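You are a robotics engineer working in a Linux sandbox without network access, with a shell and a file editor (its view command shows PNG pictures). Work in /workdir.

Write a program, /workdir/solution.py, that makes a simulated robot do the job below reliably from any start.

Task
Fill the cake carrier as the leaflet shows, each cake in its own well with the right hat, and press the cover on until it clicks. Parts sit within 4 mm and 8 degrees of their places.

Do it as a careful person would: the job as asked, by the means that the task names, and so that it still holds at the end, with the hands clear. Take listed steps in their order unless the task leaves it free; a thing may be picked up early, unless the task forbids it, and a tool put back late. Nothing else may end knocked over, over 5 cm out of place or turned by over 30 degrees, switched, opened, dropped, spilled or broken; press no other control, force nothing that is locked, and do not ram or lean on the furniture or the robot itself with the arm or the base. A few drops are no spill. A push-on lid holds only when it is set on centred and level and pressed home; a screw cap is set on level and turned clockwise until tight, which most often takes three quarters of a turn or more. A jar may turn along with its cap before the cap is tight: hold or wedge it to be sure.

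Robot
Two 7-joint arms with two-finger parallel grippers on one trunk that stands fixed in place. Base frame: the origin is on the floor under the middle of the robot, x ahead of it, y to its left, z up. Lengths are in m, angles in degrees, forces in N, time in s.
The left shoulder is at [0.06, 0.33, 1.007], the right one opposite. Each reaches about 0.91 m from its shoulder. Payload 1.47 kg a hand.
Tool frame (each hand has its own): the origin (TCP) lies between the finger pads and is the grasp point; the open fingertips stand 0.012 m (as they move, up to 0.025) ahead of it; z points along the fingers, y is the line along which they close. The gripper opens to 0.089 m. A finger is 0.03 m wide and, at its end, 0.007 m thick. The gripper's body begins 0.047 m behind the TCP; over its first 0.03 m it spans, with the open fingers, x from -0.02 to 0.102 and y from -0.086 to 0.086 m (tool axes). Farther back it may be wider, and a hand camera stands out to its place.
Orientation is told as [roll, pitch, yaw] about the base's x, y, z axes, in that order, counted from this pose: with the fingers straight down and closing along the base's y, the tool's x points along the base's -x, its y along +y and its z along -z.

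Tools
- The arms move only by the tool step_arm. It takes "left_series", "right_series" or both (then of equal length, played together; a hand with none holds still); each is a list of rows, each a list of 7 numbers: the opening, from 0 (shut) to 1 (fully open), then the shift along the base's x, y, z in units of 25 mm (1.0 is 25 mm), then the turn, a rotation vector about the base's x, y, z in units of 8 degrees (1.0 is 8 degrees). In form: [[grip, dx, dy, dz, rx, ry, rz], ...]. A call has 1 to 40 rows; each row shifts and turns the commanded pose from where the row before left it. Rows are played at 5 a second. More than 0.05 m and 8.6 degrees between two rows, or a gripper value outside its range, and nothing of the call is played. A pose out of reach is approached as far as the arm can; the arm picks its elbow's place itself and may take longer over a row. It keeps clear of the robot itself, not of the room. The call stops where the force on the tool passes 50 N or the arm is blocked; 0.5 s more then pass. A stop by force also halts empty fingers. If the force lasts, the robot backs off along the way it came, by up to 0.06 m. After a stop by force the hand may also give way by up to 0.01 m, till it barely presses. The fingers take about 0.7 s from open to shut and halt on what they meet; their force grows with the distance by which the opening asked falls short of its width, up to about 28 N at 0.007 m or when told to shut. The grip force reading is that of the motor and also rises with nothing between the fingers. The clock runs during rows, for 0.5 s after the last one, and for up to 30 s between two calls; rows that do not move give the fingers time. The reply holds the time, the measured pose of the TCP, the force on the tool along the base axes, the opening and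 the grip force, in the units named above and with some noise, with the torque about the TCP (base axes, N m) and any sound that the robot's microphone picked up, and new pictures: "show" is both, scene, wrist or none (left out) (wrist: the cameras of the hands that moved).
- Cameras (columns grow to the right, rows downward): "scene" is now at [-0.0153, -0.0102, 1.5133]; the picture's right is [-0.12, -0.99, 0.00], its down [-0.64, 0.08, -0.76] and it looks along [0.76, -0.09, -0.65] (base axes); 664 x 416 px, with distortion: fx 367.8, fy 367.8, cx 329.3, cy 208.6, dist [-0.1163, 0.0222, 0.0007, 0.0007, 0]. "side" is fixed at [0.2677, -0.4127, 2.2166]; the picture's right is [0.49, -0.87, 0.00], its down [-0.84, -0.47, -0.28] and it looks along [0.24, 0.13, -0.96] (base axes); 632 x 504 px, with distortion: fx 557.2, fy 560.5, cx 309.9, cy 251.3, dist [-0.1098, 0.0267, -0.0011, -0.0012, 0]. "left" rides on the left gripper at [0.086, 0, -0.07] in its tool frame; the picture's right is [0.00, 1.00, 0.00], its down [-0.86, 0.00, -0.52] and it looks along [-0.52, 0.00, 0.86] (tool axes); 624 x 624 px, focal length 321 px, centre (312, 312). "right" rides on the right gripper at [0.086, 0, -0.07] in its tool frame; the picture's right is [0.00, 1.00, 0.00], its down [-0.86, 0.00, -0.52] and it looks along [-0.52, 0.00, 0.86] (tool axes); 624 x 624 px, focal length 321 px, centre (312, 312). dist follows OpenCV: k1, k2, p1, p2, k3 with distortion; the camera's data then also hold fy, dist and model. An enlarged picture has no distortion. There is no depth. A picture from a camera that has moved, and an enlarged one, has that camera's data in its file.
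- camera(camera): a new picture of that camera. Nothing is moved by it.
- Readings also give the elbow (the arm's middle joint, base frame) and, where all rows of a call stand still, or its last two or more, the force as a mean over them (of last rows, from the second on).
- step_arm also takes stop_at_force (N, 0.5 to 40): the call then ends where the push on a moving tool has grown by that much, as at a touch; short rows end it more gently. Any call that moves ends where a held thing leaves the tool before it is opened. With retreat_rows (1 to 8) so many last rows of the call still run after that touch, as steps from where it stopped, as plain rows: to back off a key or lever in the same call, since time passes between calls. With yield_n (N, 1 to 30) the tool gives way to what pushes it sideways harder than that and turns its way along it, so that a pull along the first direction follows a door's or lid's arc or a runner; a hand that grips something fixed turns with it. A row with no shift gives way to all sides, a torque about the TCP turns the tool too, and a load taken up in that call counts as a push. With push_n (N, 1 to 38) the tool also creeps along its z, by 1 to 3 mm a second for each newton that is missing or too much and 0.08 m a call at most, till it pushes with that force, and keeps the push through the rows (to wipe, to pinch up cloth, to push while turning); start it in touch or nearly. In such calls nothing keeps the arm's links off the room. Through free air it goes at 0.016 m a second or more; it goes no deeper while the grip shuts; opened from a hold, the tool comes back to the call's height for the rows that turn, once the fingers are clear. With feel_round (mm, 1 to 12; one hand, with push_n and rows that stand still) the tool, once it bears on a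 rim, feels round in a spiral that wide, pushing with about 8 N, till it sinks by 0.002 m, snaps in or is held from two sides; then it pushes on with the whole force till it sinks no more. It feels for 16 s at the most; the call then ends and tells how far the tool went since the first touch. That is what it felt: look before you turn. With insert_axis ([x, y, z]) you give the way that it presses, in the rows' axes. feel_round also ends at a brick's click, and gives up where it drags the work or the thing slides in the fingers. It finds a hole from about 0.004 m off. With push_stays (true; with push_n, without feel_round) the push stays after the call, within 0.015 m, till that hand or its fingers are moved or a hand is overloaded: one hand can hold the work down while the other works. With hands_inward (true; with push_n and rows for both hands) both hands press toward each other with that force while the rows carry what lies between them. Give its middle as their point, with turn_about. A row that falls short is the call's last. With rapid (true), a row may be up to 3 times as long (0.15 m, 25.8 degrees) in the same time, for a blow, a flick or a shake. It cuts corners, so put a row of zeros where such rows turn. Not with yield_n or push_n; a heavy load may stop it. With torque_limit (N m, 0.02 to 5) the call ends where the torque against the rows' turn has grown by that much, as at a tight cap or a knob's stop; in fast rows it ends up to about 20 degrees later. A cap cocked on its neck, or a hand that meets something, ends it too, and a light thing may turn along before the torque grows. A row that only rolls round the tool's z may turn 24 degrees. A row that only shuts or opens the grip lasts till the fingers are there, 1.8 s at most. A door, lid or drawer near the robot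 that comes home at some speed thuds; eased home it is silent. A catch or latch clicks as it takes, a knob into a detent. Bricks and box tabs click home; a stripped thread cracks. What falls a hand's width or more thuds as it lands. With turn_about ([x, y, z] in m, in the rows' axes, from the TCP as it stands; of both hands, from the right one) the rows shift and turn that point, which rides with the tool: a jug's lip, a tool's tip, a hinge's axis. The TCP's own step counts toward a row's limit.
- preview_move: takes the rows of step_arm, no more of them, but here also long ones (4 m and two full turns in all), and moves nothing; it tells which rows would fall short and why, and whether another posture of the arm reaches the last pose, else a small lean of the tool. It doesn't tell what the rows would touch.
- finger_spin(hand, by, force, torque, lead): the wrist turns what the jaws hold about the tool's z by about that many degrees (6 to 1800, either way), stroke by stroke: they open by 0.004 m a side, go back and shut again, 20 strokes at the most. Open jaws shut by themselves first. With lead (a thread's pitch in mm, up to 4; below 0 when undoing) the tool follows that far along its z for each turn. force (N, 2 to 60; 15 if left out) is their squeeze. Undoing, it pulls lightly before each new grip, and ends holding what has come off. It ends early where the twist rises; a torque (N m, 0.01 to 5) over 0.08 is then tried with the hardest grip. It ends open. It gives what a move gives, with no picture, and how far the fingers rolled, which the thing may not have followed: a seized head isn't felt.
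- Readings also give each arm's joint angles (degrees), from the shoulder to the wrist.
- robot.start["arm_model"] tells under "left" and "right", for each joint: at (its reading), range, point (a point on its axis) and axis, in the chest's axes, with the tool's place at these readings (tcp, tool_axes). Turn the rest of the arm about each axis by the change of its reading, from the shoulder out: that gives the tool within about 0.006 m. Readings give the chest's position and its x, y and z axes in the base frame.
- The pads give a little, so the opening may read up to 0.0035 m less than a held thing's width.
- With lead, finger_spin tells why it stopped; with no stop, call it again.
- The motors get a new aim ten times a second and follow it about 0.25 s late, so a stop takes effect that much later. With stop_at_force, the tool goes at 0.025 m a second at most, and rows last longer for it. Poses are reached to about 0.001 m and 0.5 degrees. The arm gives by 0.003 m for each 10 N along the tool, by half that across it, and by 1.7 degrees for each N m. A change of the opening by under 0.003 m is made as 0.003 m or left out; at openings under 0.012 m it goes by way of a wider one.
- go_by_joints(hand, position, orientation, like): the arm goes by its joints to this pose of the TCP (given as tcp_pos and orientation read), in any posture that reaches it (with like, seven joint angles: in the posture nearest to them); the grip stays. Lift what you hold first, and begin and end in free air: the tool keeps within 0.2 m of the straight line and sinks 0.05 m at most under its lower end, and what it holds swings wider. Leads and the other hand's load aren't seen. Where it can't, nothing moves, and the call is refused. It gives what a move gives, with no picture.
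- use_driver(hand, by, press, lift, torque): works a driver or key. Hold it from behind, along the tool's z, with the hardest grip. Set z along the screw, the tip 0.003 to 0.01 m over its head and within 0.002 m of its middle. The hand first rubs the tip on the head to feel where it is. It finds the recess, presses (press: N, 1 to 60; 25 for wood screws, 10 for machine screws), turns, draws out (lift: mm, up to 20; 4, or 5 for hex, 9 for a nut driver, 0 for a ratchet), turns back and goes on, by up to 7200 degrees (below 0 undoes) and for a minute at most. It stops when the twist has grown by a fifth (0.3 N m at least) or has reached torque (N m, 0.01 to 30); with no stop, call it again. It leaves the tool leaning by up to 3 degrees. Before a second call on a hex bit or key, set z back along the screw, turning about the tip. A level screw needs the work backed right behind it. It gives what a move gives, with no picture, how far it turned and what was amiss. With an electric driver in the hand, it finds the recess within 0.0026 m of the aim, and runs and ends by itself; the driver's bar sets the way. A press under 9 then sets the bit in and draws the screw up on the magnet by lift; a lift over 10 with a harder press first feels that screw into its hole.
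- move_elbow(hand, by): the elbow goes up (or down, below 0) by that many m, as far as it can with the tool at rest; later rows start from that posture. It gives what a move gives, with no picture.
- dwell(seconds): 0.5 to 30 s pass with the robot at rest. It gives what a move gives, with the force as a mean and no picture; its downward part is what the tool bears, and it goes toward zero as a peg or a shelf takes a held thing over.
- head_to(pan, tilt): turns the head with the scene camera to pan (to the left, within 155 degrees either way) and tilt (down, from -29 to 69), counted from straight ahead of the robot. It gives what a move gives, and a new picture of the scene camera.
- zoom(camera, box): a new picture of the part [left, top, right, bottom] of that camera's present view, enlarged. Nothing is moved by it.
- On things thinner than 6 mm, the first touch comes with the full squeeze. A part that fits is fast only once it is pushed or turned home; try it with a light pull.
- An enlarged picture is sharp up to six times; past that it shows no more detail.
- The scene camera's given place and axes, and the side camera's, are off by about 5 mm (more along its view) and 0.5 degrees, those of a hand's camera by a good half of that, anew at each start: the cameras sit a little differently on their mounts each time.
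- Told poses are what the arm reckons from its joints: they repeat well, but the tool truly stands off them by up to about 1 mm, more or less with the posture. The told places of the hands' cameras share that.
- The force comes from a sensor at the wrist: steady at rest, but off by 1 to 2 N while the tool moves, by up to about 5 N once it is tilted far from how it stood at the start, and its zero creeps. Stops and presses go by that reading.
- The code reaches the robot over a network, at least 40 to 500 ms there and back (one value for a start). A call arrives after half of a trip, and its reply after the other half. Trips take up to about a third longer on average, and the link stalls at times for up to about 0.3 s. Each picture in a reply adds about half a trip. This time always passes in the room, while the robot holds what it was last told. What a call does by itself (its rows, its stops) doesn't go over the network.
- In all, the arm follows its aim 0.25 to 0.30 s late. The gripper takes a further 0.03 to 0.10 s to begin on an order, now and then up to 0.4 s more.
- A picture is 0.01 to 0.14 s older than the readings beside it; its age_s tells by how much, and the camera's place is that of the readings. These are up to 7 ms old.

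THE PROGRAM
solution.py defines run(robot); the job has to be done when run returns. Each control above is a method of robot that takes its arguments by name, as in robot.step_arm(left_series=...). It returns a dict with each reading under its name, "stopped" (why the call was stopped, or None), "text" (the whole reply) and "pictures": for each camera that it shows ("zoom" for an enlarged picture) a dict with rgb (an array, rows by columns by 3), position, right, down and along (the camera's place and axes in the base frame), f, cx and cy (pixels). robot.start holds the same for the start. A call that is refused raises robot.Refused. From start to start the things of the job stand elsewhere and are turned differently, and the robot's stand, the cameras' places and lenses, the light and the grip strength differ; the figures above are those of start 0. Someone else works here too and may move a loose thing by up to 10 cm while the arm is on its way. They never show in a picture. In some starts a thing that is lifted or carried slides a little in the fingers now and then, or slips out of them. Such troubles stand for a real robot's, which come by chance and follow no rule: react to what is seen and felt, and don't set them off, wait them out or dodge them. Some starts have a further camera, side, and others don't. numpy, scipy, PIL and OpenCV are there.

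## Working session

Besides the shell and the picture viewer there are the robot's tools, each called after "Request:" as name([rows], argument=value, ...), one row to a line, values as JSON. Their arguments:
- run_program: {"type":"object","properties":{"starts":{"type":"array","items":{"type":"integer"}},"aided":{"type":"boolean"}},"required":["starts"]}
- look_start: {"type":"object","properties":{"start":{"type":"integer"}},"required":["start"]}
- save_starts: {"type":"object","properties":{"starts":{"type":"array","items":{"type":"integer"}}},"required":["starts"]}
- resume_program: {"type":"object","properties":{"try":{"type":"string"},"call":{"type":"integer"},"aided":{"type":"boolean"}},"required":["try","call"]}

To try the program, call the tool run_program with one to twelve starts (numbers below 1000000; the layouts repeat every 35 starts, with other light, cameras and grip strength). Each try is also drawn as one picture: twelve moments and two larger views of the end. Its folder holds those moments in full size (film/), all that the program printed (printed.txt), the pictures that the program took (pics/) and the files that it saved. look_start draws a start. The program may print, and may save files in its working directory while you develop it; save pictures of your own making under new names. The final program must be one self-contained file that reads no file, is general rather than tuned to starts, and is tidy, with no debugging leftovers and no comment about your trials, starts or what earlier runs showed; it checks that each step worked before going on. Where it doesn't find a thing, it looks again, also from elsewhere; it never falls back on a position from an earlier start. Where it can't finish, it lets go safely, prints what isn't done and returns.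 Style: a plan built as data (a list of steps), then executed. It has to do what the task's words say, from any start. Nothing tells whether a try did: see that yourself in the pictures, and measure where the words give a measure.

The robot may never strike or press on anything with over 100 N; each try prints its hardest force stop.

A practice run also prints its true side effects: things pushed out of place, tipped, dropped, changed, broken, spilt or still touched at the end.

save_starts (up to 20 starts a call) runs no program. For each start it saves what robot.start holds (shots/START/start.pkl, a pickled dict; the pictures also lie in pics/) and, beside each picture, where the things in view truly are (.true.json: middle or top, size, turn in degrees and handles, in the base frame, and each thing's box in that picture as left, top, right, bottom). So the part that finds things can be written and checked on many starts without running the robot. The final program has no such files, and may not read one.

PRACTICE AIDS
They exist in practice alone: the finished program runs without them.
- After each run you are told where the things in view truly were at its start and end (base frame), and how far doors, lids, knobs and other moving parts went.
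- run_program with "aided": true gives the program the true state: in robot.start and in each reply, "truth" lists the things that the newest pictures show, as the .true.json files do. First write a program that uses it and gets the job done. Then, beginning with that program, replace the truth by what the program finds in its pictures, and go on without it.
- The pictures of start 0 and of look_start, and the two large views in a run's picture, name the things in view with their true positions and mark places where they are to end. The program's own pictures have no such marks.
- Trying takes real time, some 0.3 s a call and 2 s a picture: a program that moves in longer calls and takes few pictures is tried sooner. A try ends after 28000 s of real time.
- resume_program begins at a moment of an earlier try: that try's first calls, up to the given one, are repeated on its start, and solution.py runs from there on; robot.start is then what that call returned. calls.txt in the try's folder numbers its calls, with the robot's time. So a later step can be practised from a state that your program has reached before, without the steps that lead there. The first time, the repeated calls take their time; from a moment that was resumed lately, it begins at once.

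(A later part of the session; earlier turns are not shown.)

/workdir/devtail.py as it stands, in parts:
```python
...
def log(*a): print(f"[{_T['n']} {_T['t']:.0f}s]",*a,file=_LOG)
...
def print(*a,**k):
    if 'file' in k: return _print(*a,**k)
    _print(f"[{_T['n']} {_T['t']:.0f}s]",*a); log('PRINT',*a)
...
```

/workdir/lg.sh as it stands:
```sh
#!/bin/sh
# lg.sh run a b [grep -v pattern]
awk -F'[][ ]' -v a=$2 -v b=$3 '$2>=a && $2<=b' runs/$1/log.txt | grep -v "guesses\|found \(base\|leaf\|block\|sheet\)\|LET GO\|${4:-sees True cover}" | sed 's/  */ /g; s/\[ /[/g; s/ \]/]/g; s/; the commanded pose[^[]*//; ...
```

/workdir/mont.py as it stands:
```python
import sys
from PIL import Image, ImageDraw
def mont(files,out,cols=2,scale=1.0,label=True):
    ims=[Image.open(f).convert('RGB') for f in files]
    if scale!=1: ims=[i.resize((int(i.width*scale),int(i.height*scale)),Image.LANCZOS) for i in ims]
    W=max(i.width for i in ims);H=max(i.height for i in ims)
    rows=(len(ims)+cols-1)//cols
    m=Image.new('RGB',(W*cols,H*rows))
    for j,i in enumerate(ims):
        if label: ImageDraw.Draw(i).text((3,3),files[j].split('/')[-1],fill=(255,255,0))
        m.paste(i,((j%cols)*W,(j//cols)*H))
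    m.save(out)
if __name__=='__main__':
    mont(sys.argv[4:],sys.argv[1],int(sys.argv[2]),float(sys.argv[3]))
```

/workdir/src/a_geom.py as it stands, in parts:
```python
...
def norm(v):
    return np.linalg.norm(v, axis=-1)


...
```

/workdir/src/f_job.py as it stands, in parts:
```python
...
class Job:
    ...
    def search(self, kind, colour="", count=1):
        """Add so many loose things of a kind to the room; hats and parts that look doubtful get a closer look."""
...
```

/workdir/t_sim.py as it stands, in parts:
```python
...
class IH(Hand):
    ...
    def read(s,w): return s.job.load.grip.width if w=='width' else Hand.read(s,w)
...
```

View /workdir/pics/m.png

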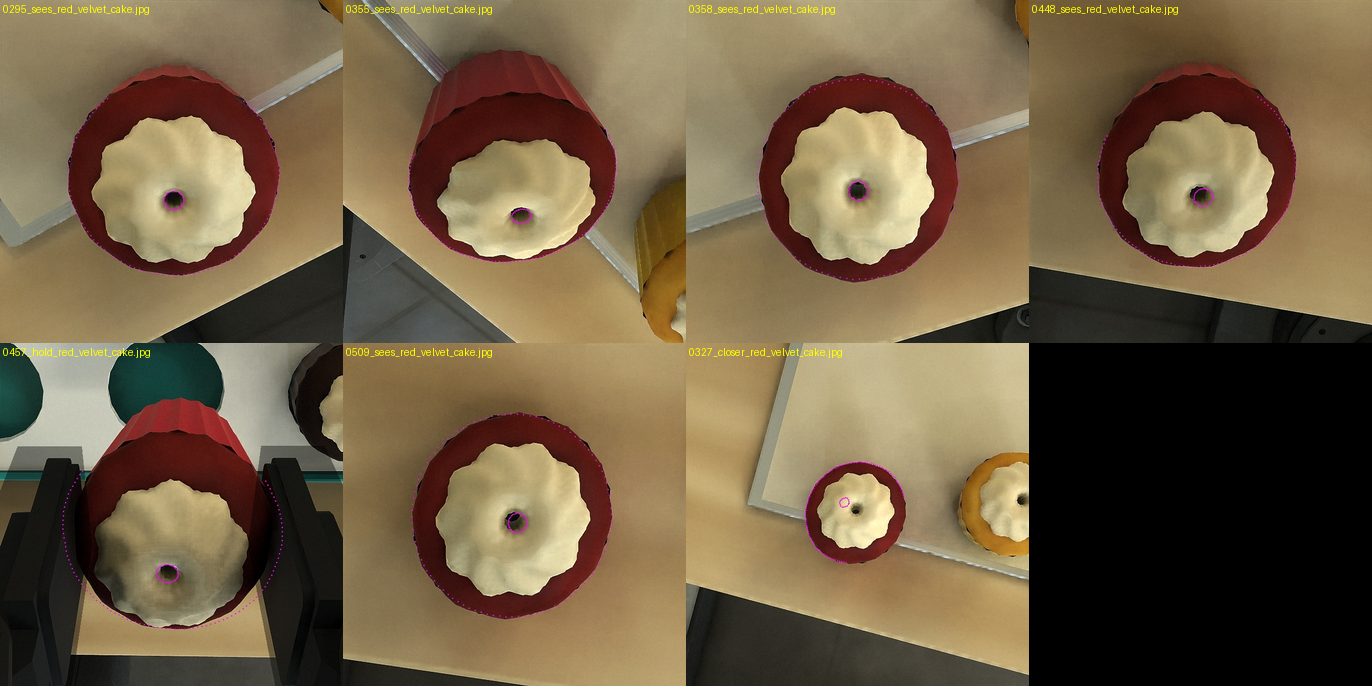

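```bash
cd /workdir && ./lg.sh 030_start6 575 900 "cake\|sees True \(base\|insert\|cover\)\|pink\|green" | head -80
```

```text
[583] lower short -0.2 xy [0.4 -0.2] ang 0.1 F [-1.4 0.3 0.4] w 0.0376
[594] lower short 0.3 xy [-0.4 0.2] ang 0.3 F [-0.7 0.8 -0.8] w 0.0238
[610] lower short -0.2 xy [-0.1 -0.1] ang 0.3 F [0.5 1.3 -0.1] w 0.038
[622] lower short 0.4 xy [-0. 0.1] ang 0.4 F [0. 0.6 0.4] w 0.0244
[631] DO blue hat
[631] transfer blue hat [0.796 -0.385 0.753] inf NONE 
[631] transfer blue hat [0.509 -0.379 0.77] 3.9 left lean 66 w0.024 cost 2.3 tool-tilt 66 
[631] transfer blue hat [0.509 -0.379 0.77] 3.9 left lean 66 w0.024 cost 2.3 tool-tilt 66 
[640] ! step_arm stopped in row 16 (right hand): force[] [[-0.3, 0.5, -0.8], [0.0, 0.3, 0.7]]
[640] lower short 9.8 xy [0.1 -0.] ang 0.2 F [0. 0.3 0.7] w 0.0
[646] HOLD DOWN right lean 55 w0 cost 1.2 tool-tilt 55 [0.4804 -0.4539 0.7902] [-7.5 2.7 32.6] [0.7 0. -14.8]
[648] sees True blue hat q0.94 at [0.509 -0.378 0.781] tilt 0 err [-0.5 -0.5 0.6] ttilt 0
[651] lower short 0.7 xy [0.1 -0.] ang 0.3 F [-0.4 0.5 -0.7] w 0.0376
[652] ! step_arm stopped in row 3 (left hand): the held thing left the tool[] [[-1.5, 6.5, 1.8], [-2.6, -0.4, 4.8]]
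[653] MOVED pick block [0.492, -0.454, 0.752] [0.494, -0.461, 0.752]
[653] ! step_arm stopped in row 1 (left hand): the held thing left the tool[] [[-0.3, 0.0, -0.2], [0.4, 0.5, 1.3]]
[656] NOT HOLDING 0.0119 0.1
[661] sees False blue hat q0.13 at [0.509 -0.378 0.781] tilt 0 err [-11.5 12.5 0.6] ttilt 1
[661] PRINT the blue hat is not where it was
[668] SURVEY
[677] found cover q0.80 at [0.648 -0.471 0.811] tilt 0 err [0.7 -0.4 -0.] ttilt 0 dyaw 0.2
[677] REVIEW
[683] closer blue hat [0.796 -0.385 0.753] 1 ['blue hat q0.88 at [0.787 -0.381 0.751] tilt 103 err [0.5 -0.5 -0.4] ttilt 104']
[686] sees True block q0.63 at [0.495 -0.461 0.752] tilt 0 err [0.8 -0.3 0.] ttilt 0
[686] closer blue hat [0.52 -0.392 0.769] 1 ['blue hat q0.93 at [0.52 -0.392 0.781] tilt 0 err [0.4 -0.7 0.5] ttilt 1']
[686] found blue hat q0.88 at [0.787 -0.381 0.751] tilt 103 err [0.5 -0.5 -0.4] ttilt 104
[686] found blue hat q0.93 at [0.52 -0.392 0.781] tilt 0 err [0.4 -0.7 0.5] ttilt 1
[696] DO blue hat
[696] transfer blue hat [0.796 -0.385 0.753] inf NONE 
[696] transfer blue hat [0.52 -0.392 0.77] 4.6 left lean 66 w0.024 cost 2.7 tool-tilt 66 
[696] transfer blue hat [0.52 -0.392 0.77] 4.6 left lean 66 w0.024 cost 2.7 tool-tilt 66 
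[706] ! step_arm stopped in row 17 (right hand): force[] [[-0.3, 0.1, -1.0], [-0.2, 0.2, 0.3]]
[706] lower short 9.8 xy [-0.1 -0.5] ang 0.2 F [-0.2 0.2 0.3] w 0.0
[712] HOLD DOWN right lean 55 w0 cost 1.2 tool-tilt 55 [0.4836 -0.4647 0.7902] [-8.5 1.4 31.4] [0.3 0. -14.4]
[714] sees True blue hat q0.93 at [0.52 -0.391 0.781] tilt 1 err [-0.3 -0.4 1.] ttilt 1
[717] lower short 0.6 xy [-0.2 0.4] ang 0.3 F [-0.6 0.2 -0.5] w 0.0383
[722] ! step_arm stopped in row 6 (left hand): the held thing left the tool[] [[-0.2, 0.3, -1.1], [-0.7, 0.9, 1.7]]
[724] NOT HOLDING 0.0119 0.0
[729] sees True blue hat q0.38 at [0.525 -0.401 0.773] tilt 16 err [-1.4 -0. -8.3] ttilt 4
[729] transfer blue hat [0.527 -0.403 0.762] inf NONE 
[729] CLEARING None None
[729] PRINT there is no way to take the blue hat
[736] SURVEY
[745] found cover q0.79 at [0.647 -0.471 0.811] tilt 0 err [0.5 -0.4 -0.] ttilt 0 dyaw 0.2
[745] REVIEW
[751] closer blue hat [0.796 -0.385 0.753] 1 ['blue hat q0.88 at [0.787 -0.381 0.751] tilt 103 err [0.5 -0.8 -0.4] ttilt 104']
[754] sees True block q0.68 at [0.497 -0.47 0.752] tilt 0 err [0.4 -0.9 0.] ttilt 0
[754] closer blue hat [0.525 -0.4 0.77] 1 ['blue hat q0.88 at [0.526 -0.401 0.782] tilt 4 err [0.1 -0.4 0.5] ttilt 4']
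[754] found blue hat q0.88 at [0.787 -0.381 0.751] tilt 103 err [0.5 -0.8 -0.4] ttilt 104
[754] found blue hat q0.88 at [0.526 -0.401 0.782] tilt 4 err [0.1 -0.4 0.5] ttilt 4
[764] DO blue hat
[764] transfer blue hat [0.796 -0.386 0.753] inf NONE 
[764] transfer blue hat [0.525 -0.401 0.771] 4.7 left lean 72 w0.024 cost 2.7 tool-tilt 69 
[764] transfer blue hat [0.525 -0.401 0.771] 4.7 left lean 72 w0.024 cost 2.7 tool-tilt 69 
[774] ! step_arm stopped in row 16 (right hand): force[] [[-0.7, 0.7, -0.8], [-0.8, 0.4, 0.3]]
[774] lower short 9.7 xy [0.2 -0.3] ang 0.5 F [-0.8 0.4 0.3] w 0.0
[780] HOLD DOWN right lean 55 w0 cost 1.2 tool-tilt 55 [0.486 -0.4728 0.7902] [-8.8 3.4 33.2] [0.6 -0.1 -15.7]
[782] sees True blue hat q0.95 at [0.525 -0.401 0.781] tilt 3 err [-1. 0.2 -0.] ttilt 3
[785] lower short -1.1 xy [0.1 0.1] ang 0.3 F [-0.7 0.3 -0.5] w 0.038
[802] sees True blue hat q0.95 at [0.523 -0.404 0.78] tilt 0 err [-0.3 0.1 0.2] ttilt 0
[802] transfer blue hat [0.523 -0.404 0.769] 4.9 left lean 66 w0.024 cost 3.3 tool-tilt 66 via [0.459 -0.228 0.754]
[814] ! step_arm stopped in row 17 (right hand): force[] [[-0.6, 0.5, -0.9], [-0.5, 0.5, 0.4]]
[814] lower short 9.9 xy [0.1 -0.5] ang 0.3 F [-0.5 0.5 0.4] w 0.0
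[820] HOLD DOWN right lean 55 w0 cost 1.3 tool-tilt 55 [0.4849 -0.4761 0.7902] [-9.4 1.9 33.3] [0.4 -0.1 -15.3]
[822] sees True blue hat q0.93 at [0.521 -0.402 0.78] tilt 0 err [-0.7 -0.3 0.4] ttilt 0
[825] lower short 0.3 xy [0.5 -0.] ang 0.2 F [-0.3 0.4 -0.6] w 0.0389
[840] hold True blue hat q0.78 at [0.458 -0.218 0.834] tilt 104 err [-0.5 -3.8 0.1] ttilt 103 shift [-4.1 0. 3.5] [0.4 -0.9 0.1] w 0.0238 26.7
[843] ! step_arm stopped in row 21 (left hand): force[] [[-0.6, -0.3, 0.2], [-0.2, 0.5, -0.3]]
[843] lower short 1.2 xy [-0.2 0.] ang 0.2 F [-0.6 -0.3 0.2] w 0.0238
[845] transfer blue hat [0.459 -0.223 0.753] 0.7 right lean 66 w0.024 cost 0.4 tool-tilt 37 
[852] sees True blue hat q0.92 at [0.459 -0.209 0.75] tilt 104 err [0.4 0.4 0.4] ttilt 103
[855] lower short 0.3 xy [0. -0.1] ang 0.4 F [-0.3 0.9 -0.5] w 0.0383
[861] hold True blue hat q0.98 at [0.663 -0.256 0.891] tilt 1 err [1. -0.3 -1.4] ttilt 1 shift [-1.6 -0. 2.3] [-0.2 0. -0.1] w 0.0238 17.1
[866] lower short 0.5 xy [0.2 0.4] ang 0.4 F [-0.6 0.2 0.5] w 0.0238
[870] sees True blue hat q0.95 at [0.661 -0.256 0.807] tilt 0 err [-0.1 -0.5 0.8] ttilt 0
[874] DO blue hat
[874] transfer blue hat [0.796 -0.386 0.753] inf NONE 
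[874] CLEARING cover (array([0.7098, -0.571 , 0.74]), np.float64(150.0))
[874] transfer cover [0.648 -0.47 0.796] 0.5 right lean 15 w0.016 cost 0.3 tool-tilt 15 
[881] lower short -0.0 xy [0.3 0.4] ang 0.4 F [-0.2 0.9 -0.7] w 0.0455
```

```bash
cd /workdir && ./lg.sh 030_start2 176 300 "hat\|cover\|sees True \(base\|insert\|red\)\|lower short -\?0" | head -50; echo ....; ./lg.sh 030_start2 395 700 "pink\|green\|cover\|sees True \(base\|insert\|red\)\|sees True.*cake q\(1\|0.[89]\)\|lower short -\?0\|0.50. -0.5" | head -90
```

```text
[176] ! step_arm stopped in row 8 (left hand): the held thing left the tool[] [[0.4, 0.0, -0.3], [0.9, -0.7, -0.2]]
[179] NOT HOLDING 0.0432 0.0
[179] PRINT the lemon cake slipped out of the fingers
[181] NOT HOLDING 0.0432 0.1
[183] NOT HOLDING 0.0432 0.0
[187] SURVEY
[196] REVIEW
[199] sees True chocolate cake q0.93 at [0.65 -0.235 0.767] tilt 0 err [-0.2 0.8 0.2] ttilt 0
[199] sees True lemon cake q0.98 at [0.663 -0.156 0.767] tilt 0 err [-0.4 1. 0.3] ttilt 0
[199] found lemon cake q0.95 at [0.457 0.12 0.769] tilt 4 err [-0.4 2.6 2.2] ttilt 0
[199] found chocolate cake q0.97 at [0.737 0.268 0.766] tilt 2 err [-2.8 1.1 3.4] ttilt 0
[221] DO lemon cake
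[221] transfer lemon cake [0.457 0.119 0.771] 1.6 right lean 45 w0.045 cost 0.7 tool-tilt 47 
[225] sees True lemon cake q0.90 at [0.457 0.118 0.764] tilt 1 err [-0.5 1. -3.4] ttilt 0
[228] lower short 1.1 xy [-0.2 -0.2] ang 0.1 F [1.3 0.3 -0.3] w 0.0655
[233] hold True lemon cake q0.85 at [0.499 -0.212 0.849] tilt 0 err [-0.8 0.1 -1.] ttilt 1 shift [1.8 -0.2 -0.3] [-0.8 -0.4 1.1] w 0.0446 3.7
[242] sees True lemon cake q0.88 at [0.499 -0.214 0.764] tilt 1 err [-0.9 0.4 -3.] ttilt 0
[247] DO chocolate cake
[247] transfer chocolate cake [0.737 0.268 0.768] 1.0 left lean 10 w0.045 cost 0.4 tool-tilt 8 
[252] sees True chocolate cake q0.92 at [0.739 0.268 0.763] tilt 1 err [-0.7 0.7 0.1] ttilt 0
[260] hold True chocolate cake q0.92 at [0.511 -0.133 0.846] tilt 1 err [-0.6 1.8 -0.4] ttilt 1 shift [-0.2 -0. 1.7] [-0.9 -0.4 0.] w 0.0443 4.6
[262] INJECT DROP chocolate cake [0.04, 0.03, 0]
[268] NOT HOLDING 0.0428 0.0
[268] PRINT the chocolate cake slipped out of the fingers
[270] NOT HOLDING 0.0428 0.1
[272] NOT HOLDING 0.0428 0.1
[276] SURVEY
[285] REVIEW
[288] sees True chocolate cake q0.94 at [0.65 -0.235 0.767] tilt 0 err [-0.1 1.1 0.1] ttilt 0
[288] sees True lemon cake q0.99 at [0.663 -0.156 0.768] tilt 0 err [-0.4 1.2 0.5] ttilt 0
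[288] sees True lemon cake q0.99 at [0.498 -0.213 0.766] tilt 1 err [-1.5 1.1 -0.8] ttilt 0
[295] closer chocolate cake [0.541 -0.105 0.787] 2 ['chocolate cake q0.97 at [0.542 -0.106 0.785] tilt 5 err [-0.5 0.9 1.2] ttilt 4']
[295] found chocolate cake q0.97 at [0.542 -0.106 0.785] tilt 5 err [-0.5 0.9 1.2] ttilt 4
....
[395] ! step_arm None ['heard: thud'] [[0.1, 0.6, -0.4], [0.9, 0.2, -0.7]]
[399] NOT HOLDING 0.018 0.1
[399] PRINT the blue hat slipped out of the fingers
[401] NOT HOLDING 0.018 0.0
[403] NOT HOLDING 0.018 0.0
[408] SURVEY
[417] REVIEW
[426] closer blue hat [0.631 -0.202 0.759] 1 ['blue hat q0.79 at [0.624 -0.212 0.765] tilt 101 err [-0.3 0.4 -4.7] ttilt 103']
[426] found blue hat q0.79 at [0.624 -0.212 0.765] tilt 101 err [-0.3 0.4 -4.7] ttilt 103
[442] DIG OUT blue hat
[442] transfer blue hat [0.629 -0.202 0.767] inf NONE 
[442] transfer chocolate cake [0.65 -0.235 0.769] 2.5 right lean 10 w0.045 cost 0.8 tool-tilt 10 via [0.636 -0.025 0.74]
[442] SET ASIDE chocolate cake
[442] transfer chocolate cake [0.65 -0.235 0.769] 2.6 right lean 10 w0.045 cost 0.8 tool-tilt 10 via [0.684 0.051 0.74]
[454] hold True chocolate cake q0.83 at [0.683 0.051 0.841] tilt 1 err [-0.6 0.4 0.7] ttilt 3 shift [-0.1 0. 2.3] [-0.8 1.8 -0.4] w 0.0439 4.3
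[459] transfer blue hat [0.629 -0.202 0.767] inf NONE 
[459] transfer lemon cake [0.663 -0.156 0.769] 2.7 right lean 10 w0.045 cost 1.0 tool-tilt 10 via [0.672 -0.068 0.74]
[459] SET ASIDE lemon cake
[459] transfer lemon cake [0.663 -0.156 0.769] 2.8 right lean 25 w0.045 cost 1.2 tool-tilt 25 via [0.84 -0.406 0.74]
[472] hold True lemon cake q0.93 at [0.841 -0.406 0.843] tilt 0 err [-0.4 0.1 1.7] ttilt 2 shift [0.5 0.1 0.8] [0.7 0.1 -1.3] w 0.0443 3.9
[475] lower short 1.0 xy [0.4 -0.2] ang 0.4 F [0.4 -0.8 2.] w 0.0443
[477] transfer blue hat [0.629 -0.202 0.767] 4.8 right lean 92 w0.003 cost 3.2 tool-tilt 9 via [0.636 -0.025 0.754]
[477] SET ASIDE blue hat
[477] transfer blue hat [0.629 -0.202 0.767] 4.9 right lean 105 w0.003 cost 3.2 tool-tilt 4 via [0.518 -0.415 0.754]
[482] sees True blue hat q0.57 at [0.62 -0.215 0.763] tilt 120 err [-2.9 -2.9 -8.3] ttilt 104
[482] transfer blue hat [0.625 -0.207 0.768] 4.6 right lean 120 w0.003 cost 3.0 tool-tilt 0 via [0.518 -0.415 0.754]
[485] sees True blue hat q0.52 at [0.62 -0.215 0.761] tilt 123 err [-2.9 -2.7 -9.8] ttilt 104
[488] ! step_arm stopped in row 14 (right hand): force[] [[0.1, 0.4, -0.4], [-0.7, 0.2, 0.5]]
[488] lower short 14.8 xy [0.7 0.3] ang 0.3 F [-0.7 0.2 0.5] w 0.0119
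[489] transfer blue hat [0.625 -0.207 0.767] 4.8 right lean 120 w0.003 cost 3.3 tool-tilt 3 via [0.518 -0.415 0.754]
[492] sees True blue hat q0.49 at [0.62 -0.214 0.76] tilt 124 err [-3. -2.5 -9.9] ttilt 103
[495] ! step_arm stopped in row 13 (right hand): force[] [[0.2, 0.3, -0.4], [-0.4, 0.5, 0.6]]
[495] lower short 15.6 xy [0.7 0.8] ang 0.4 F [-0.4 0.5 0.6] w 0.0115
[496] transfer blue hat [0.625 -0.207 0.766] 4.9 right lean 120 w0.003 cost 3.4 tool-tilt 4 via [0.518 -0.415 0.754]
[499] sees True blue hat q0.36 at [0.623 -0.213 0.757] tilt 138 err [-0.6 -1.2 -13.] ttilt 103
[502] ! step_arm stopped in row 13 (right hand): force[] [[-0.1, -0.1, -0.2], [-0.1, 0.3, 0.5]]
[502] lower short 16.4 xy [0.3 0.2] ang 0.3 F [-0.1 0.3 0.5] w 0.0115
[503] transfer blue hat [0.626 -0.206 0.765] 4.9 right lean 105 w0.003 cost 3.6 tool-tilt 34 via [0.518 -0.415 0.754]
[506] sees False blue hat q0.00 at [0.623 -0.213 0.757] tilt 138 err [-0.6 -1.2 -13.] ttilt 103
[506] PRINT the blue hat is not where it was
[508] SURVEY
[513] POSTURE OFF left [48. 4. 8. 110. -51. 46. 80.] [-11. 0. 11. -0. -1. 1. 1.]
[517] REVIEW
[520] found chocolate cake q1.00 at [0.683 0.053 0.764] tilt 3 err [-1.3 1.1 1.] ttilt 0
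[523] closer lemon cake [0.839 -0.405 0.769] 1 ['lemon cake q0.96 at [0.84 -0.405 0.766] tilt 6 err [-1.1 1.1 2.9] ttilt 0']
[523] found lemon cake q0.96 at [0.84 -0.405 0.766] tilt 6 err [-1.1 1.1 2.9] ttilt 0
[529] closer blue hat [0.631 -0.202 0.758] 1 ['blue hat q0.78 at [0.624 -0.212 0.764] tilt 101 err [-0.3 0.4 -6.5] ttilt 103']
[529] found blue hat q0.78 at [0.624 -0.212 0.764] tilt 101 err [-0.3 0.4 -6.5] ttilt 103
[545] DIG OUT blue hat
[545] transfer blue hat [0.628 -0.202 0.766] 5.2 right lean 92 w0.003 cost 4.0 tool-tilt 9 via [0.636 -0.025 0.754]
[545] SET ASIDE blue hat
[545] transfer blue hat [0.628 -0.202 0.766] 5.4 right lean 92 w0.003 cost 4.1 tool-tilt 9 via [0.518 -0.415 0.754]
[549] sees True blue hat q0.40 at [0.622 -0.215 0.76] tilt 124 err [-2.1 -2.9 -10.1] ttilt 103
[549] transfer blue hat [0.624 -0.206 0.766] 5.3 right lean 105 w0.003 cost 4.4 tool-tilt 21 via [0.518 -0.415 0.754]
[552] sees True blue hat q1.00 at [0.623 -0.214 0.759] tilt 130 err [-0.5 -1.6 -11.4] ttilt 103
[555] ! step_arm stopped in row 16 (right hand): force[] [[0.2, 0.3, -0.1], [0.0, 0.8, 0.6]]
[555] lower short 9.8 xy [0.7 0.5] ang 0.0 F [0. 0.8 0.6] w 0.0122
[556] transfer blue hat [0.624 -0.205 0.766] 5.5 right lean 92 w0.003 cost 4.7 tool-tilt 39 via [0.518 -0.415 0.754]
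[559] sees True blue hat q0.66 at [0.622 -0.208 0.755] tilt 152 err [-2.4 3.8 -15.3] ttilt 103
[559] transfer blue hat [0.626 -0.205 0.764] 5.1 left lean 135 w0.003 cost 3.4 tool-tilt 24 via [0.651 0.135 0.754]
[566] sees False blue hat q0.00 at [0.622 -0.208 0.755] tilt 152 err [-2.4 3.8 -15.3] ttilt 103
[566] PRINT the blue hat is not where it was
[569] SURVEY
[578] REVIEW
[581] found chocolate cake q0.88 at [0.683 0.054 0.765] tilt 2 err [-1.1 1.7 1.9] ttilt 0
[581] found lemon cake q0.79 at [0.839 -0.404 0.766] tilt 1 err [-2.1 2.1 2.6] ttilt 0
[587] closer blue hat [0.631 -0.202 0.759] 1 ['blue hat q0.78 at [0.624 -0.212 0.764] tilt 101 err [0.1 -0.1 -5.8] ttilt 103']
[587] found blue hat q0.78 at [0.624 -0.212 0.764] tilt 101 err [0.1 -0.1 -5.8] ttilt 103
[603] DIG OUT blue hat
[603] transfer blue hat [0.629 -0.202 0.766] 5.3 right lean 92 w0.003 cost 4.2 tool-tilt 9 via [0.636 -0.025 0.754]
[603] SET ASIDE blue hat
[603] transfer blue hat [0.629 -0.202 0.766] 5.5 right lean 92 w0.003 cost 4.2 tool-tilt 9 via [0.721 -0.394 0.754]
[607] sees True blue hat q0.81 at [0.623 -0.212 0.771] tilt 103 err [-0.9 -0.4 1.2] ttilt 103
[613] NOT HOLDING 0.0 22.6
[615] PRINT the grip on the blue hat missed
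[617] SURVEY
[626] REVIEW
[629] found chocolate cake q0.95 at [0.683 0.053 0.764] tilt 2 err [-0.9 1.3 0.9] ttilt 0
[629] found lemon cake q0.70 at [0.839 -0.404 0.765] tilt 2 err [-1.9 1.9 2.2] ttilt 0
[635] closer blue hat [0.636 -0.211 0.761] 1 ['blue hat q0.80 at [0.628 -0.22 0.769] tilt 100 err [-1.2 0.9 -1.2] ttilt 101']
[635] found blue hat q0.80 at [0.628 -0.22 0.769] tilt 100 err [-1.2 0.9 -1.2] ttilt 101
[651] DIG OUT blue hat
[651] transfer blue hat [0.633 -0.211 0.771] 3.5 right lean 105 w0.024 cost 2.6 tool-tilt 11 via [0.636 -0.025 0.754]
[651] SET ASIDE blue hat
[651] transfer blue hat [0.633 -0.211 0.771] 3.7 right lean 105 w0.024 cost 2.6 tool-tilt 11 via [0.721 -0.394 0.754]
[655] sees True blue hat q0.84 at [0.628 -0.221 0.771] tilt 101 err [-0.6 -0.3 1.3] ttilt 101
[658] lower short 1.4 xy [-0.1 0.2] ang 0.1 F [-0.8 0.4 2.2] w 0.0382
[663] hold True blue hat q0.98 at [0.738 -0.394 0.828] tilt 105 err [0.6 1.1 1.1] ttilt 105 shift [1.1 -0.9 2.5] [0. -1.5 -2.1] w 0.0241 16.9
[668] DO chocolate cake
[668] transfer chocolate cake [0.683 0.053 0.766] 2.0 left lean 25 w0.045 cost 0.7 tool-tilt 23 
```

```bash
cd /workdir && V=runs/030_start2/v; python mont.py pics/m.png 4 0.55 $V/0426_closer*.jpg $V/0482_sees*.jpg $V/0485_sees*.jpg $V/0549_sees*.jpg $V/0552_sees*.jpg $V/0559_sees*.jpg $V/0607_sees*.jpg $V/0655_sees*.jpg; ./lg.sh 030_start2 668 690
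```

```text
[668] DO chocolate cake
[668] transfer chocolate cake [0.683 0.053 0.766] 2.0 left lean 25 w0.045 cost 0.7 tool-tilt 23 
[675] sees True chocolate cake q0.98 at [0.683 0.053 0.763] tilt 1 err [-0.6 1.1 0.3] ttilt 0
[678] lower short -0.2 xy [-0.1 -0.] ang 0.3 F [0. 0.4 -0.3] w 0.0659
[682] ! step_arm stopped in row 1 (left hand): the held thing left the tool[] [[-0.1, -0.2, -0.3], [0.5, 0.5, -0.8]]
[685] NOT HOLDING 0.0428 0.0
[685] PRINT the chocolate cake slipped out of the fingers
[687] NOT HOLDING 0.0428 0.0
[689] NOT HOLDING 0.0428 0.1
```

View /workdir/pics/m.png

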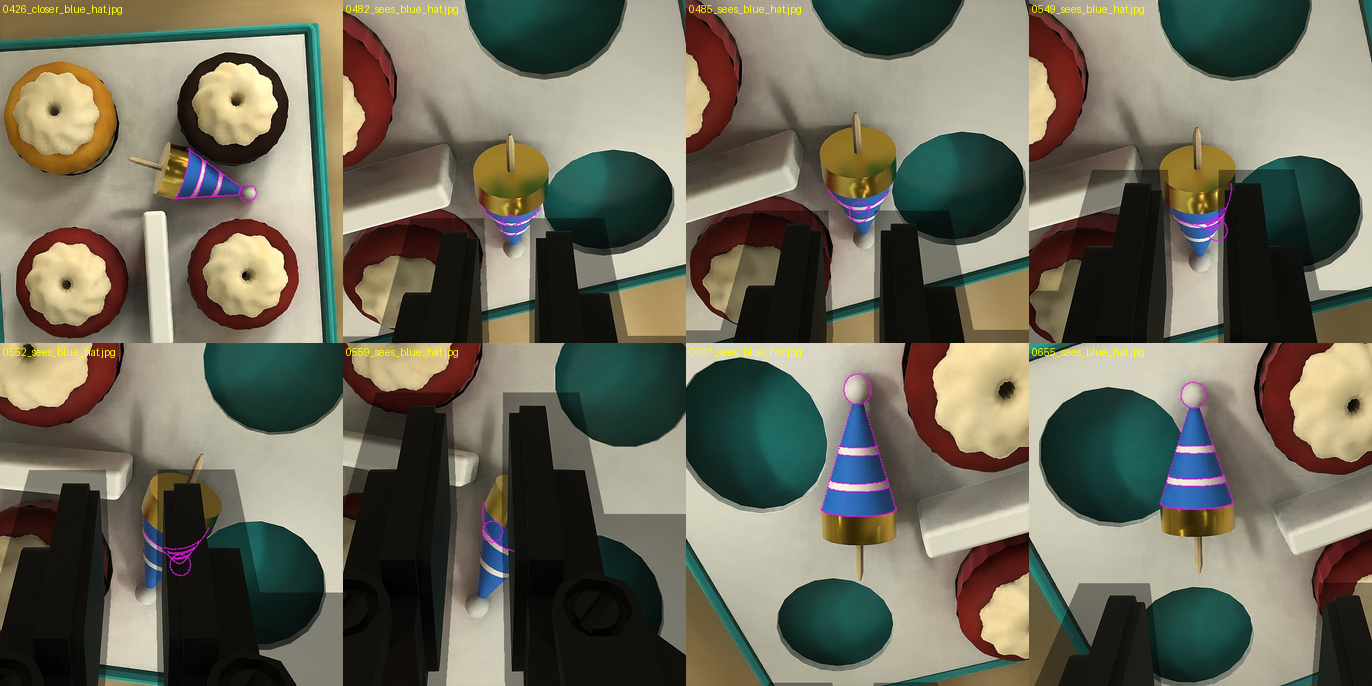

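```bash
cd /workdir && python - <<'E'
import re,glob,numpy as np
from collections import defaultdict,Counter
C=Counter()
for f in sorted(glob.glob('runs/02[145]_start*/log.txt')+glob.glob('runs/030*/log.txt'),key=lambda f:int(f.split('start')[1].split('/')[0])):
    L=open(f).read().split('\n'); F=[];S=[];g=None;inj=0
    for l in L:
        m=re.search(r'hold True .*cake.* shift \[(.*?)\].* w ([\d.]+) ([\d.]+)',l)
        if m: F.append((float(m[2])*1000,float(m[3]),np.linalg.norm(list(map(float,m[1].split())))))
        if 'INJECT' in l: inj=1
        if 'PRINT' in l and ('slipped' in l or 'left the tool' in l):
            if not inj: S.append(l.split('PRINT the ')[1][:14])
            inj=0
        m=re.search(r'transfer .*hat.* lean (\d+) w([\d.]+)',l)
        if m: g=m[2]
        if g and re.search('hold (True|False) .*hat',l): C[g,'ok']+=1; g=None
        if g and re.search('PRINT.*hat',l): C[g,l.split('hat')[1][:12]]+=1; g=None
    F=np.array(F)
    if len(F): print(f[5:-8],'w',np.median(F[:,0]).round(1),'F',F[:,1].min(),np.median(F[:,1]).round(1),F[:,1].max(),'shift',F[:,2].max().round(1),S)
print(sorted(C.items()))
E
```

```text
030_start0 w 44.7 F 3.9 4.5 5.0 shift 1.3 []
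030_start1 w 44.5 F 2.8 3.4 3.6 shift 1.8 []
021_start2 w 44.3 F 3.5 4.3 5.0 shift 2.7 []
030_start2 w 44.3 F 3.7 4.2 5.0 shift 2.5 ['lemon cake sli', 'chocolate cake']
030_start3 w 44.4 F 2.3 3.4 4.1 shift 3.6 ['lemon cake sli']
030_start4 w 44.5 F 2.6 3.6 4.3 shift 3.1 []
024_start5 w 44.7 F 3.5 4.4 4.6 shift 2.5 []
021_start5 w 44.6 F 3.8 4.0 4.7 shift 2.2 []
030_start5 w 44.6 F 3.7 4.2 5.1 shift 2.1 []
025_start6 w 44.6 F 3.2 4.4 5.2 shift 2.4 ['blue hat slipp', 'blue hat slipp', 'blue hat slipp', 'blue hat slipp']
024_start6 w 44.6 F 2.9 3.8 5.4 shift 2.8 ['red velvet cak', 'blue hat slipp', 'right arm stop']
030_start6 w 43.9 F 1.8 2.6 4.6 shift 6.9 ['lemon cake sli', 'red velvet cak']
021_start7 w 44.4 F 3.6 4.0 4.8 shift 5.6 []
030_start7 w 44.4 F 2.1 3.8 4.8 shift 4.3 ['pink hat slipp', 'right arm stop']
024_start8 w 44.7 F 2.4 3.3 3.7 shift 2.2 []
021_start8 w 44.4 F 2.9 3.6 4.1 shift 3.5 []
021_start9 w 44.8 F 2.8 3.8 4.3 shift 1.1 []
030_start9 w 44.8 F 3.0 3.6 4.3 shift 1.1 []
021_start10 w 44.7 F 3.2 3.9 4.3 shift 2.7 []
024_start11 w 44.8 F 3.5 3.8 4.1 shift 1.7 []
021_start11 w 44.8 F 3.2 3.8 4.5 shift 2.1 []
025_start12 w 44.7 F 2.9 3.4 3.7 shift 2.2 []
030_start12 w 44.5 F 3.1 3.4 3.9 shift 2.1 ['right arm stop', 'chocolate cake']
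024_start13 w 44.5 F 3.0 3.3 4.0 shift 2.3 []
030_start13 w 44.3 F 2.7 3.4 3.9 shift 3.0 []
024_start14 w 44.8 F 2.9 3.8 4.2 shift 1.8 []
024_start15 w 44.5 F 3.0 3.7 4.2 shift 2.7 []
024_start16 w 44.8 F 3.8 4.0 4.1 shift 1.3 []
025_start17 w 45.2 F 3.8 4.0 4.4 shift 1.8 ['pink hat slipp', 'pink hat slipp', 'pink hat slipp', 'pink hat slipp']
024_start17 w 45.2 F 3.5 4.2 4.5 shift 1.5 ['pink hat slipp', 'right arm stop', 'right arm stop']
030_start17 w 45.2 F 3.7 4.0 4.7 shift 3.1 []
024_start18 w 44.6 F 3.6 4.4 5.1 shift 2.2 ['red velvet cak']
024_start19 w 45.0 F 3.4 4.0 4.5 shift 1.3 ['green hat slip']
[(('0.003', ' is not wher'), 4), (('0.003', ' missed'), 3), (('0.003', 'ok'), 12), (('0.015', ' slipped out'), 1), (('0.015', 'ok'), 1), (('0.024', ''), 1), (('0.024', ' is not wher'), 2), (('0.024', ' is to be se'), 1), (('0.024', ' missed'), 1), (('0.024', ' slipped out'), 10), (('0.024', ', cover'), 1), (('0.024', 'ok'), 292)]
```

```bash
cd /workdir; ./lg.sh 030_start12 55 130 "hat\|cake\|cover\|lower short -\?0\|NOT H" | head -30; echo ....; ./lg.sh 030_start12 205 440 "hat\|cover\|sees True \(base\|insert\)\|sees True.*cake q\(1\|0.[9]\)\|lower short -\?0\|NOT H\|found.*tilt [0-6] " | head -70
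```

```text
[57] PRINT the insert slipped out of the fingers
[65] SURVEY
[74] REVIEW
[77] sees True base q0.81 at [0.69 -0. 0.751] tilt 0 err [1.3 -1.1 -0.] ttilt 0 dyaw 0.0
[80] closer insert [0.641 0.052 0.749] 1 ['insert q0.95 at [0.643 0.047 0.779] tilt 7 err [1.6 -0.5 -0.9] ttilt 7 dyaw -0.3']
[80] found insert q0.95 at [0.643 0.047 0.779] tilt 7 err [1.6 -0.5 -0.9] ttilt 7 dyaw -0.3
[84] POSTURE OFF right [33. -3. 7. 142. -47. 20. 72.] [-11. -0. 11. 0. 2. -1. -1.]
[100] DO insert
[100] transfer insert [0.644 0.047 0.767] 0.3 right lean 10 w0.06 cost 0.2 tool-tilt 16 
[104] sees True insert q0.93 at [0.642 0.047 0.779] tilt 7 err [1.4 -0.9 -0.9] ttilt 7 dyaw -0.2
[112] hold True insert q0.95 at [0.69 -0.001 0.838] tilt 0 err [0.9 -0.6 -1.6] ttilt 0 dyaw 0.1 shift [-1.6 0. 5.9] [0. -0.5 -0.1] w 0.0598 28.0
[114] sees True base q1.00 at [0.69 -0.001 0.751] tilt 0 err [1. -2. -0.] ttilt 0 dyaw -0.2
[121] sees True insert q0.97 at [0.691 -0.001 0.765] tilt 0 err [0.5 -1. -0.3] ttilt 0 dyaw 0.1
....
[206] hold True chocolate cake q0.95 at [0.722 0.078 0.845] tilt 1 err [-0.3 0.1 0.4] ttilt 1 shift [-1.1 0.1 0.8] [-0.7 -0.3 -0.3] w 0.0445 3.9
[208] INJECT DROP chocolate cake [0.02, 0, 0]
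[214] PRINT the chocolate cake slipped out of the fingers
[222] SURVEY
[231] REVIEW
[234] sees True chocolate cake q0.38 at [0.727 0.077 0.767] tilt 0 err [5.6 -1.7 -1.] ttilt 81
[237] closer chocolate cake [0.72 0.078 0.769] 1 ['chocolate cake q0.65 at [0.733 0.084 0.764] tilt 54 err [11.6 4.8 -4.1] ttilt 81']
[237] found chocolate cake q0.65 at [0.733 0.084 0.764] tilt 54 err [11.6 4.8 -4.1] ttilt 81
[237] found lemon cake q1.00 at [0.477 0.26 0.767] tilt 7 err [1.9 -0.7 1.6] ttilt 7
[257] DIG OUT chocolate cake
[257] transfer chocolate cake [0.734 0.084 0.765] inf NONE 
[257] transfer red velvet cake [0.731 0.004 0.769] 2.5 right lean 10 w0.045 cost 0.7 tool-tilt 10 via [0.721 -0.192 0.74]
[257] SET ASIDE red velvet cake
[257] transfer red velvet cake [0.731 0.004 0.769] 2.6 left lean 25 w0.045 cost 0.9 tool-tilt 25 via [0.786 0.259 0.74]
[270] hold True red velvet cake q0.90 at [0.786 0.259 0.843] tilt 1 err [0.4 -0.3 -0.1] ttilt 1 shift [0. -0. -0.4] [0.3 0.6 0.4] w 0.0445 3.4
[275] transfer chocolate cake [0.734 0.084 0.765] inf NONE 
[275] transfer lemon cake [0.741 -0.072 0.769] 2.4 right lean 10 w0.045 cost 0.6 tool-tilt 10 via [0.681 -0.197 0.74]
[275] SET ASIDE lemon cake
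[275] transfer lemon cake [0.741 -0.072 0.769] 2.6 right lean 10 w0.045 cost 0.6 tool-tilt 10 via [0.686 -0.237 0.74]
[287] ! go_by_joints stopped (right hand): the held thing left the tool[] [[0.1, 0.2, 0.0], [1.0, -1.1, 0.2]]
[287] PRINT the right arm stopped: stopped (right hand): the held thing left the tool
[295] SURVEY
[304] REVIEW
[307] sees True lemon cake q0.36 at [0.74 -0.072 0.767] tilt 0 err [-0. -5.9 -7.1] ttilt 53
[307] sees True chocolate cake q0.40 at [0.727 0.077 0.767] tilt 0 err [5.6 -1.7 -1.] ttilt 81
[313] closer lemon cake [0.743 -0.064 0.774] 2 ['lemon cake q0.53 at [0.742 -0.065 0.774] tilt 57 err [1.7 0.7 0.3] ttilt 53']
[313] found lemon cake q0.53 at [0.742 -0.065 0.774] tilt 57 err [1.7 0.7 0.3] ttilt 53
[316] closer chocolate cake [0.727 0.082 0.76] 1 ['chocolate cake q0.82 at [0.739 0.085 0.733] tilt 59 err [17.9 5.7 -35.2] ttilt 81']
[316] found chocolate cake q0.82 at [0.739 0.085 0.733] tilt 59 err [17.9 5.7 -35.2] ttilt 81
[320] POSTURE OFF right [33. -4. 7. 142. -47. 20. 72.] [-10. -0. 10. 0. 1. -0. -0.]
[336] DIG OUT lemon cake
[336] transfer lemon cake [0.742 -0.064 0.775] 3.4 right lean 70 w0.045 cost 1.5 tool-tilt 13 via [0.681 -0.197 0.74]
[336] SET ASIDE lemon cake
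[336] transfer lemon cake [0.742 -0.064 0.775] 3.3 right lean 70 w0.045 cost 1.5 tool-tilt 13 via [0.72 -0.515 0.74]
[343] lower short 1.0 xy [-0.1 0.3] ang 0.3 F [0.3 -0.3 0.3] w 0.0656
[349] hold True lemon cake q0.78 at [0.719 -0.515 0.845] tilt 1 err [-0.6 -1.1 2.1] ttilt 2 shift [1.4 0. -1.6] [-0.2 -1.2 0.7] w 0.0445 3.2
[352] ! step_arm stopped in row 21 (right hand): force[] [[0.3, 0.2, -0.2], [-1.9, 2.0, 1.4]]
[352] lower short 1.2 xy [-0.1 0.1] ang 0.1 F [-1.9 2. 1.4] w 0.0445
[354] DIG OUT chocolate cake
[354] transfer chocolate cake [0.741 0.085 0.734] inf NONE 
[354] transfer chocolate cake [0.661 -0.083 0.769] 2.6 right lean 10 w0.045 cost 1.0 tool-tilt 10 via [0.681 -0.197 0.74]
[354] SET ASIDE chocolate cake
[354] transfer chocolate cake [0.661 -0.083 0.769] 2.6 right lean 10 w0.045 cost 1.0 tool-tilt 10 via [0.601 -0.53 0.74]
[364] ! step_arm stopped in row 5 (right hand): the held thing left the tool[] [[0.0, 0.4, 0.0], [0.2, 0.1, 0.0]]
[367] PRINT the chocolate cake slipped out of the fingers
[375] SURVEY
[384] REVIEW
[387] sees True chocolate cake q0.40 at [0.726 0.077 0.767] tilt 0 err [5.4 -2.4 -0.9] ttilt 81
[391] closer red velvet cake [0.787 0.258 0.767] 1 ['red velvet cake q0.97 at [0.787 0.258 0.763] tilt 1 err [1. -1.1 0.] ttilt 0']
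[394] closer chocolate cake [0.728 0.081 0.762] 1 ['chocolate cake q0.79 at [0.74 0.076 0.728] tilt 61 err [18.9 -3. -40.] ttilt 81']
[394] found chocolate cake q0.79 at [0.74 0.076 0.728] tilt 61 err [18.9 -3. -40.] ttilt 81
[413] DIG OUT chocolate cake
[413] transfer chocolate cake [0.742 0.076 0.729] inf NONE 
[413] transfer chocolate cake [0.66 -0.084 0.769] 2.8 right lean 10 w0.045 cost 1.3 tool-tilt 10 via [0.681 -0.197 0.74]
[413] SET ASIDE chocolate cake
[413] transfer chocolate cake [0.66 -0.084 0.769] 2.7 left lean 10 w0.045 cost 1.1 tool-tilt 10 via [0.697 0.329 0.74]
[419] sees True chocolate cake q0.87 at [0.66 -0.083 0.765] tilt 1 err [-0.2 -0.3 -1.5] ttilt 0
[427] hold True chocolate cake q0.89 at [0.697 0.328 0.843] tilt 1 err [0.2 -0.8 -0.5] ttilt 1 shift [-0.1 0. -0.5] [0.4 0.8 -1.] w 0.0449 3.1
[432] transfer chocolate cake [0.742 0.076 0.729] inf NONE 
[432] SET ASIDE chocolate cake
[432] transfer chocolate cake [0.742 0.076 0.729] inf NONE 
[432] CLEARING None None
[432] PRINT there is no way to take the chocolate cake
[434] SURVEY
```

```bash
cd /workdir && V=runs/030_start12/v; python mont.py pics/m.png 4 0.5 $V/0237_closer*.jpg $V/0313_stereo*.jpg $V/0316_closer*.jpg $(ls runs/030_start{7,4,3,0}/v/*stereo*cake.jpg | head -12); grep -H "closer.*cake.* 2 \[" runs/030*/log.txt | sed 's/  */ /g; s/log.txt//' | cut -c10-190; grep -H "closer.*cake.* 1 \[.*ttilt [1-9][0-9]" runs/030*/log.txt | sed 's/  */ /g; s/log.txt//' | cut -c10-190
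```

```text
start0/:[205 389s] closer chocolate cake [ 0.656 -0.15 0.784] 2 ['chocolate cake q0.97 at [ 0.656 -0.149 0.784] tilt 0 err [-0.3 1. 1.1] ttilt 0']
start12/:[313 520s] closer lemon cake [ 0.743 -0.064 0.774] 2 ['lemon cake q0.53 at [ 0.742 -0.065 0.774] tilt 57 err [1.7 0.7 0.3] ttilt 53']
start2/:[295 558s] closer chocolate cake [ 0.541 -0.105 0.787] 2 ['chocolate cake q0.97 at [ 0.542 -0.106 0.785] tilt 5 err [-0.5 0.9 1.2] ttilt 4']
start3/:[154 252s] closer lemon cake [ 0.677 -0.173 0.785] 2 ['lemon cake q0.99 at [ 0.677 -0.172 0.785] tilt 0 err [ 1. -0.2 2.1] ttilt 0']
start4/:[207 349s] closer lemon cake [ 0.584 -0.103 0.777] 2 ['lemon cake q0.97 at [ 0.585 -0.103 0.775] tilt 29 err [-0.2 0.7 0.6] ttilt 29']
start12/:[237 386s] closer chocolate cake [0.72 0.078 0.769] 1 ['chocolate cake q0.65 at [0.733 0.084 0.764] tilt 54 err [11.6 4.8 -4.1] ttilt 81']
start12/:[316 526s] closer chocolate cake [0.727 0.082 0.76 ] 1 ['chocolate cake q0.82 at [0.739 0.085 0.733] tilt 59 err [ 17.9 5.7 -35.2] ttilt 81']
start12/:[394 662s] closer chocolate cake [0.728 0.081 0.762] 1 ['chocolate cake q0.79 at [0.74 0.076 0.728] tilt 61 err [ 18.9 -3. -40. ] ttilt 81']
start12/:[453 765s] closer chocolate cake [0.738 0.077 0.763] 1 ['chocolate cake q0.71 at [0.737 0.077 0.734] tilt 65 err [ 16.2 -1.9 -33.9] ttilt 81']
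start7/:[123 255s] closer red velvet cake [0.596 0.161 0.764] 1 ['red velvet cake q0.83 at [0.599 0.185 0.722] tilt 53 err [ 3. 21.2 -42. ] ttilt 81']
start7/:[228 472s] closer red velvet cake [0.596 0.161 0.764] 1 ['red velvet cake q0.57 at [0.599 0.175 0.752] tilt 47 err [ 3. 11.3 -11.9] ttilt 81']
start7/:[268 550s] closer red velvet cake [0.596 0.161 0.764] 1 ['red velvet cake q0.56 at [0.593 0.173 0.767] tilt 52 err [-2.5 8.6 3.4] ttilt 81']
start7/:[316 643s] closer red velvet cake [0.596 0.161 0.764] 1 ['red velvet cake q0.57 at [0.596 0.164 0.759] tilt 97 err [ 0.2 0.3 -4.7] ttilt 81']ls: cannot access 'runs/030_start7/v/*stereo*cake.jpg': No such file or directory
```

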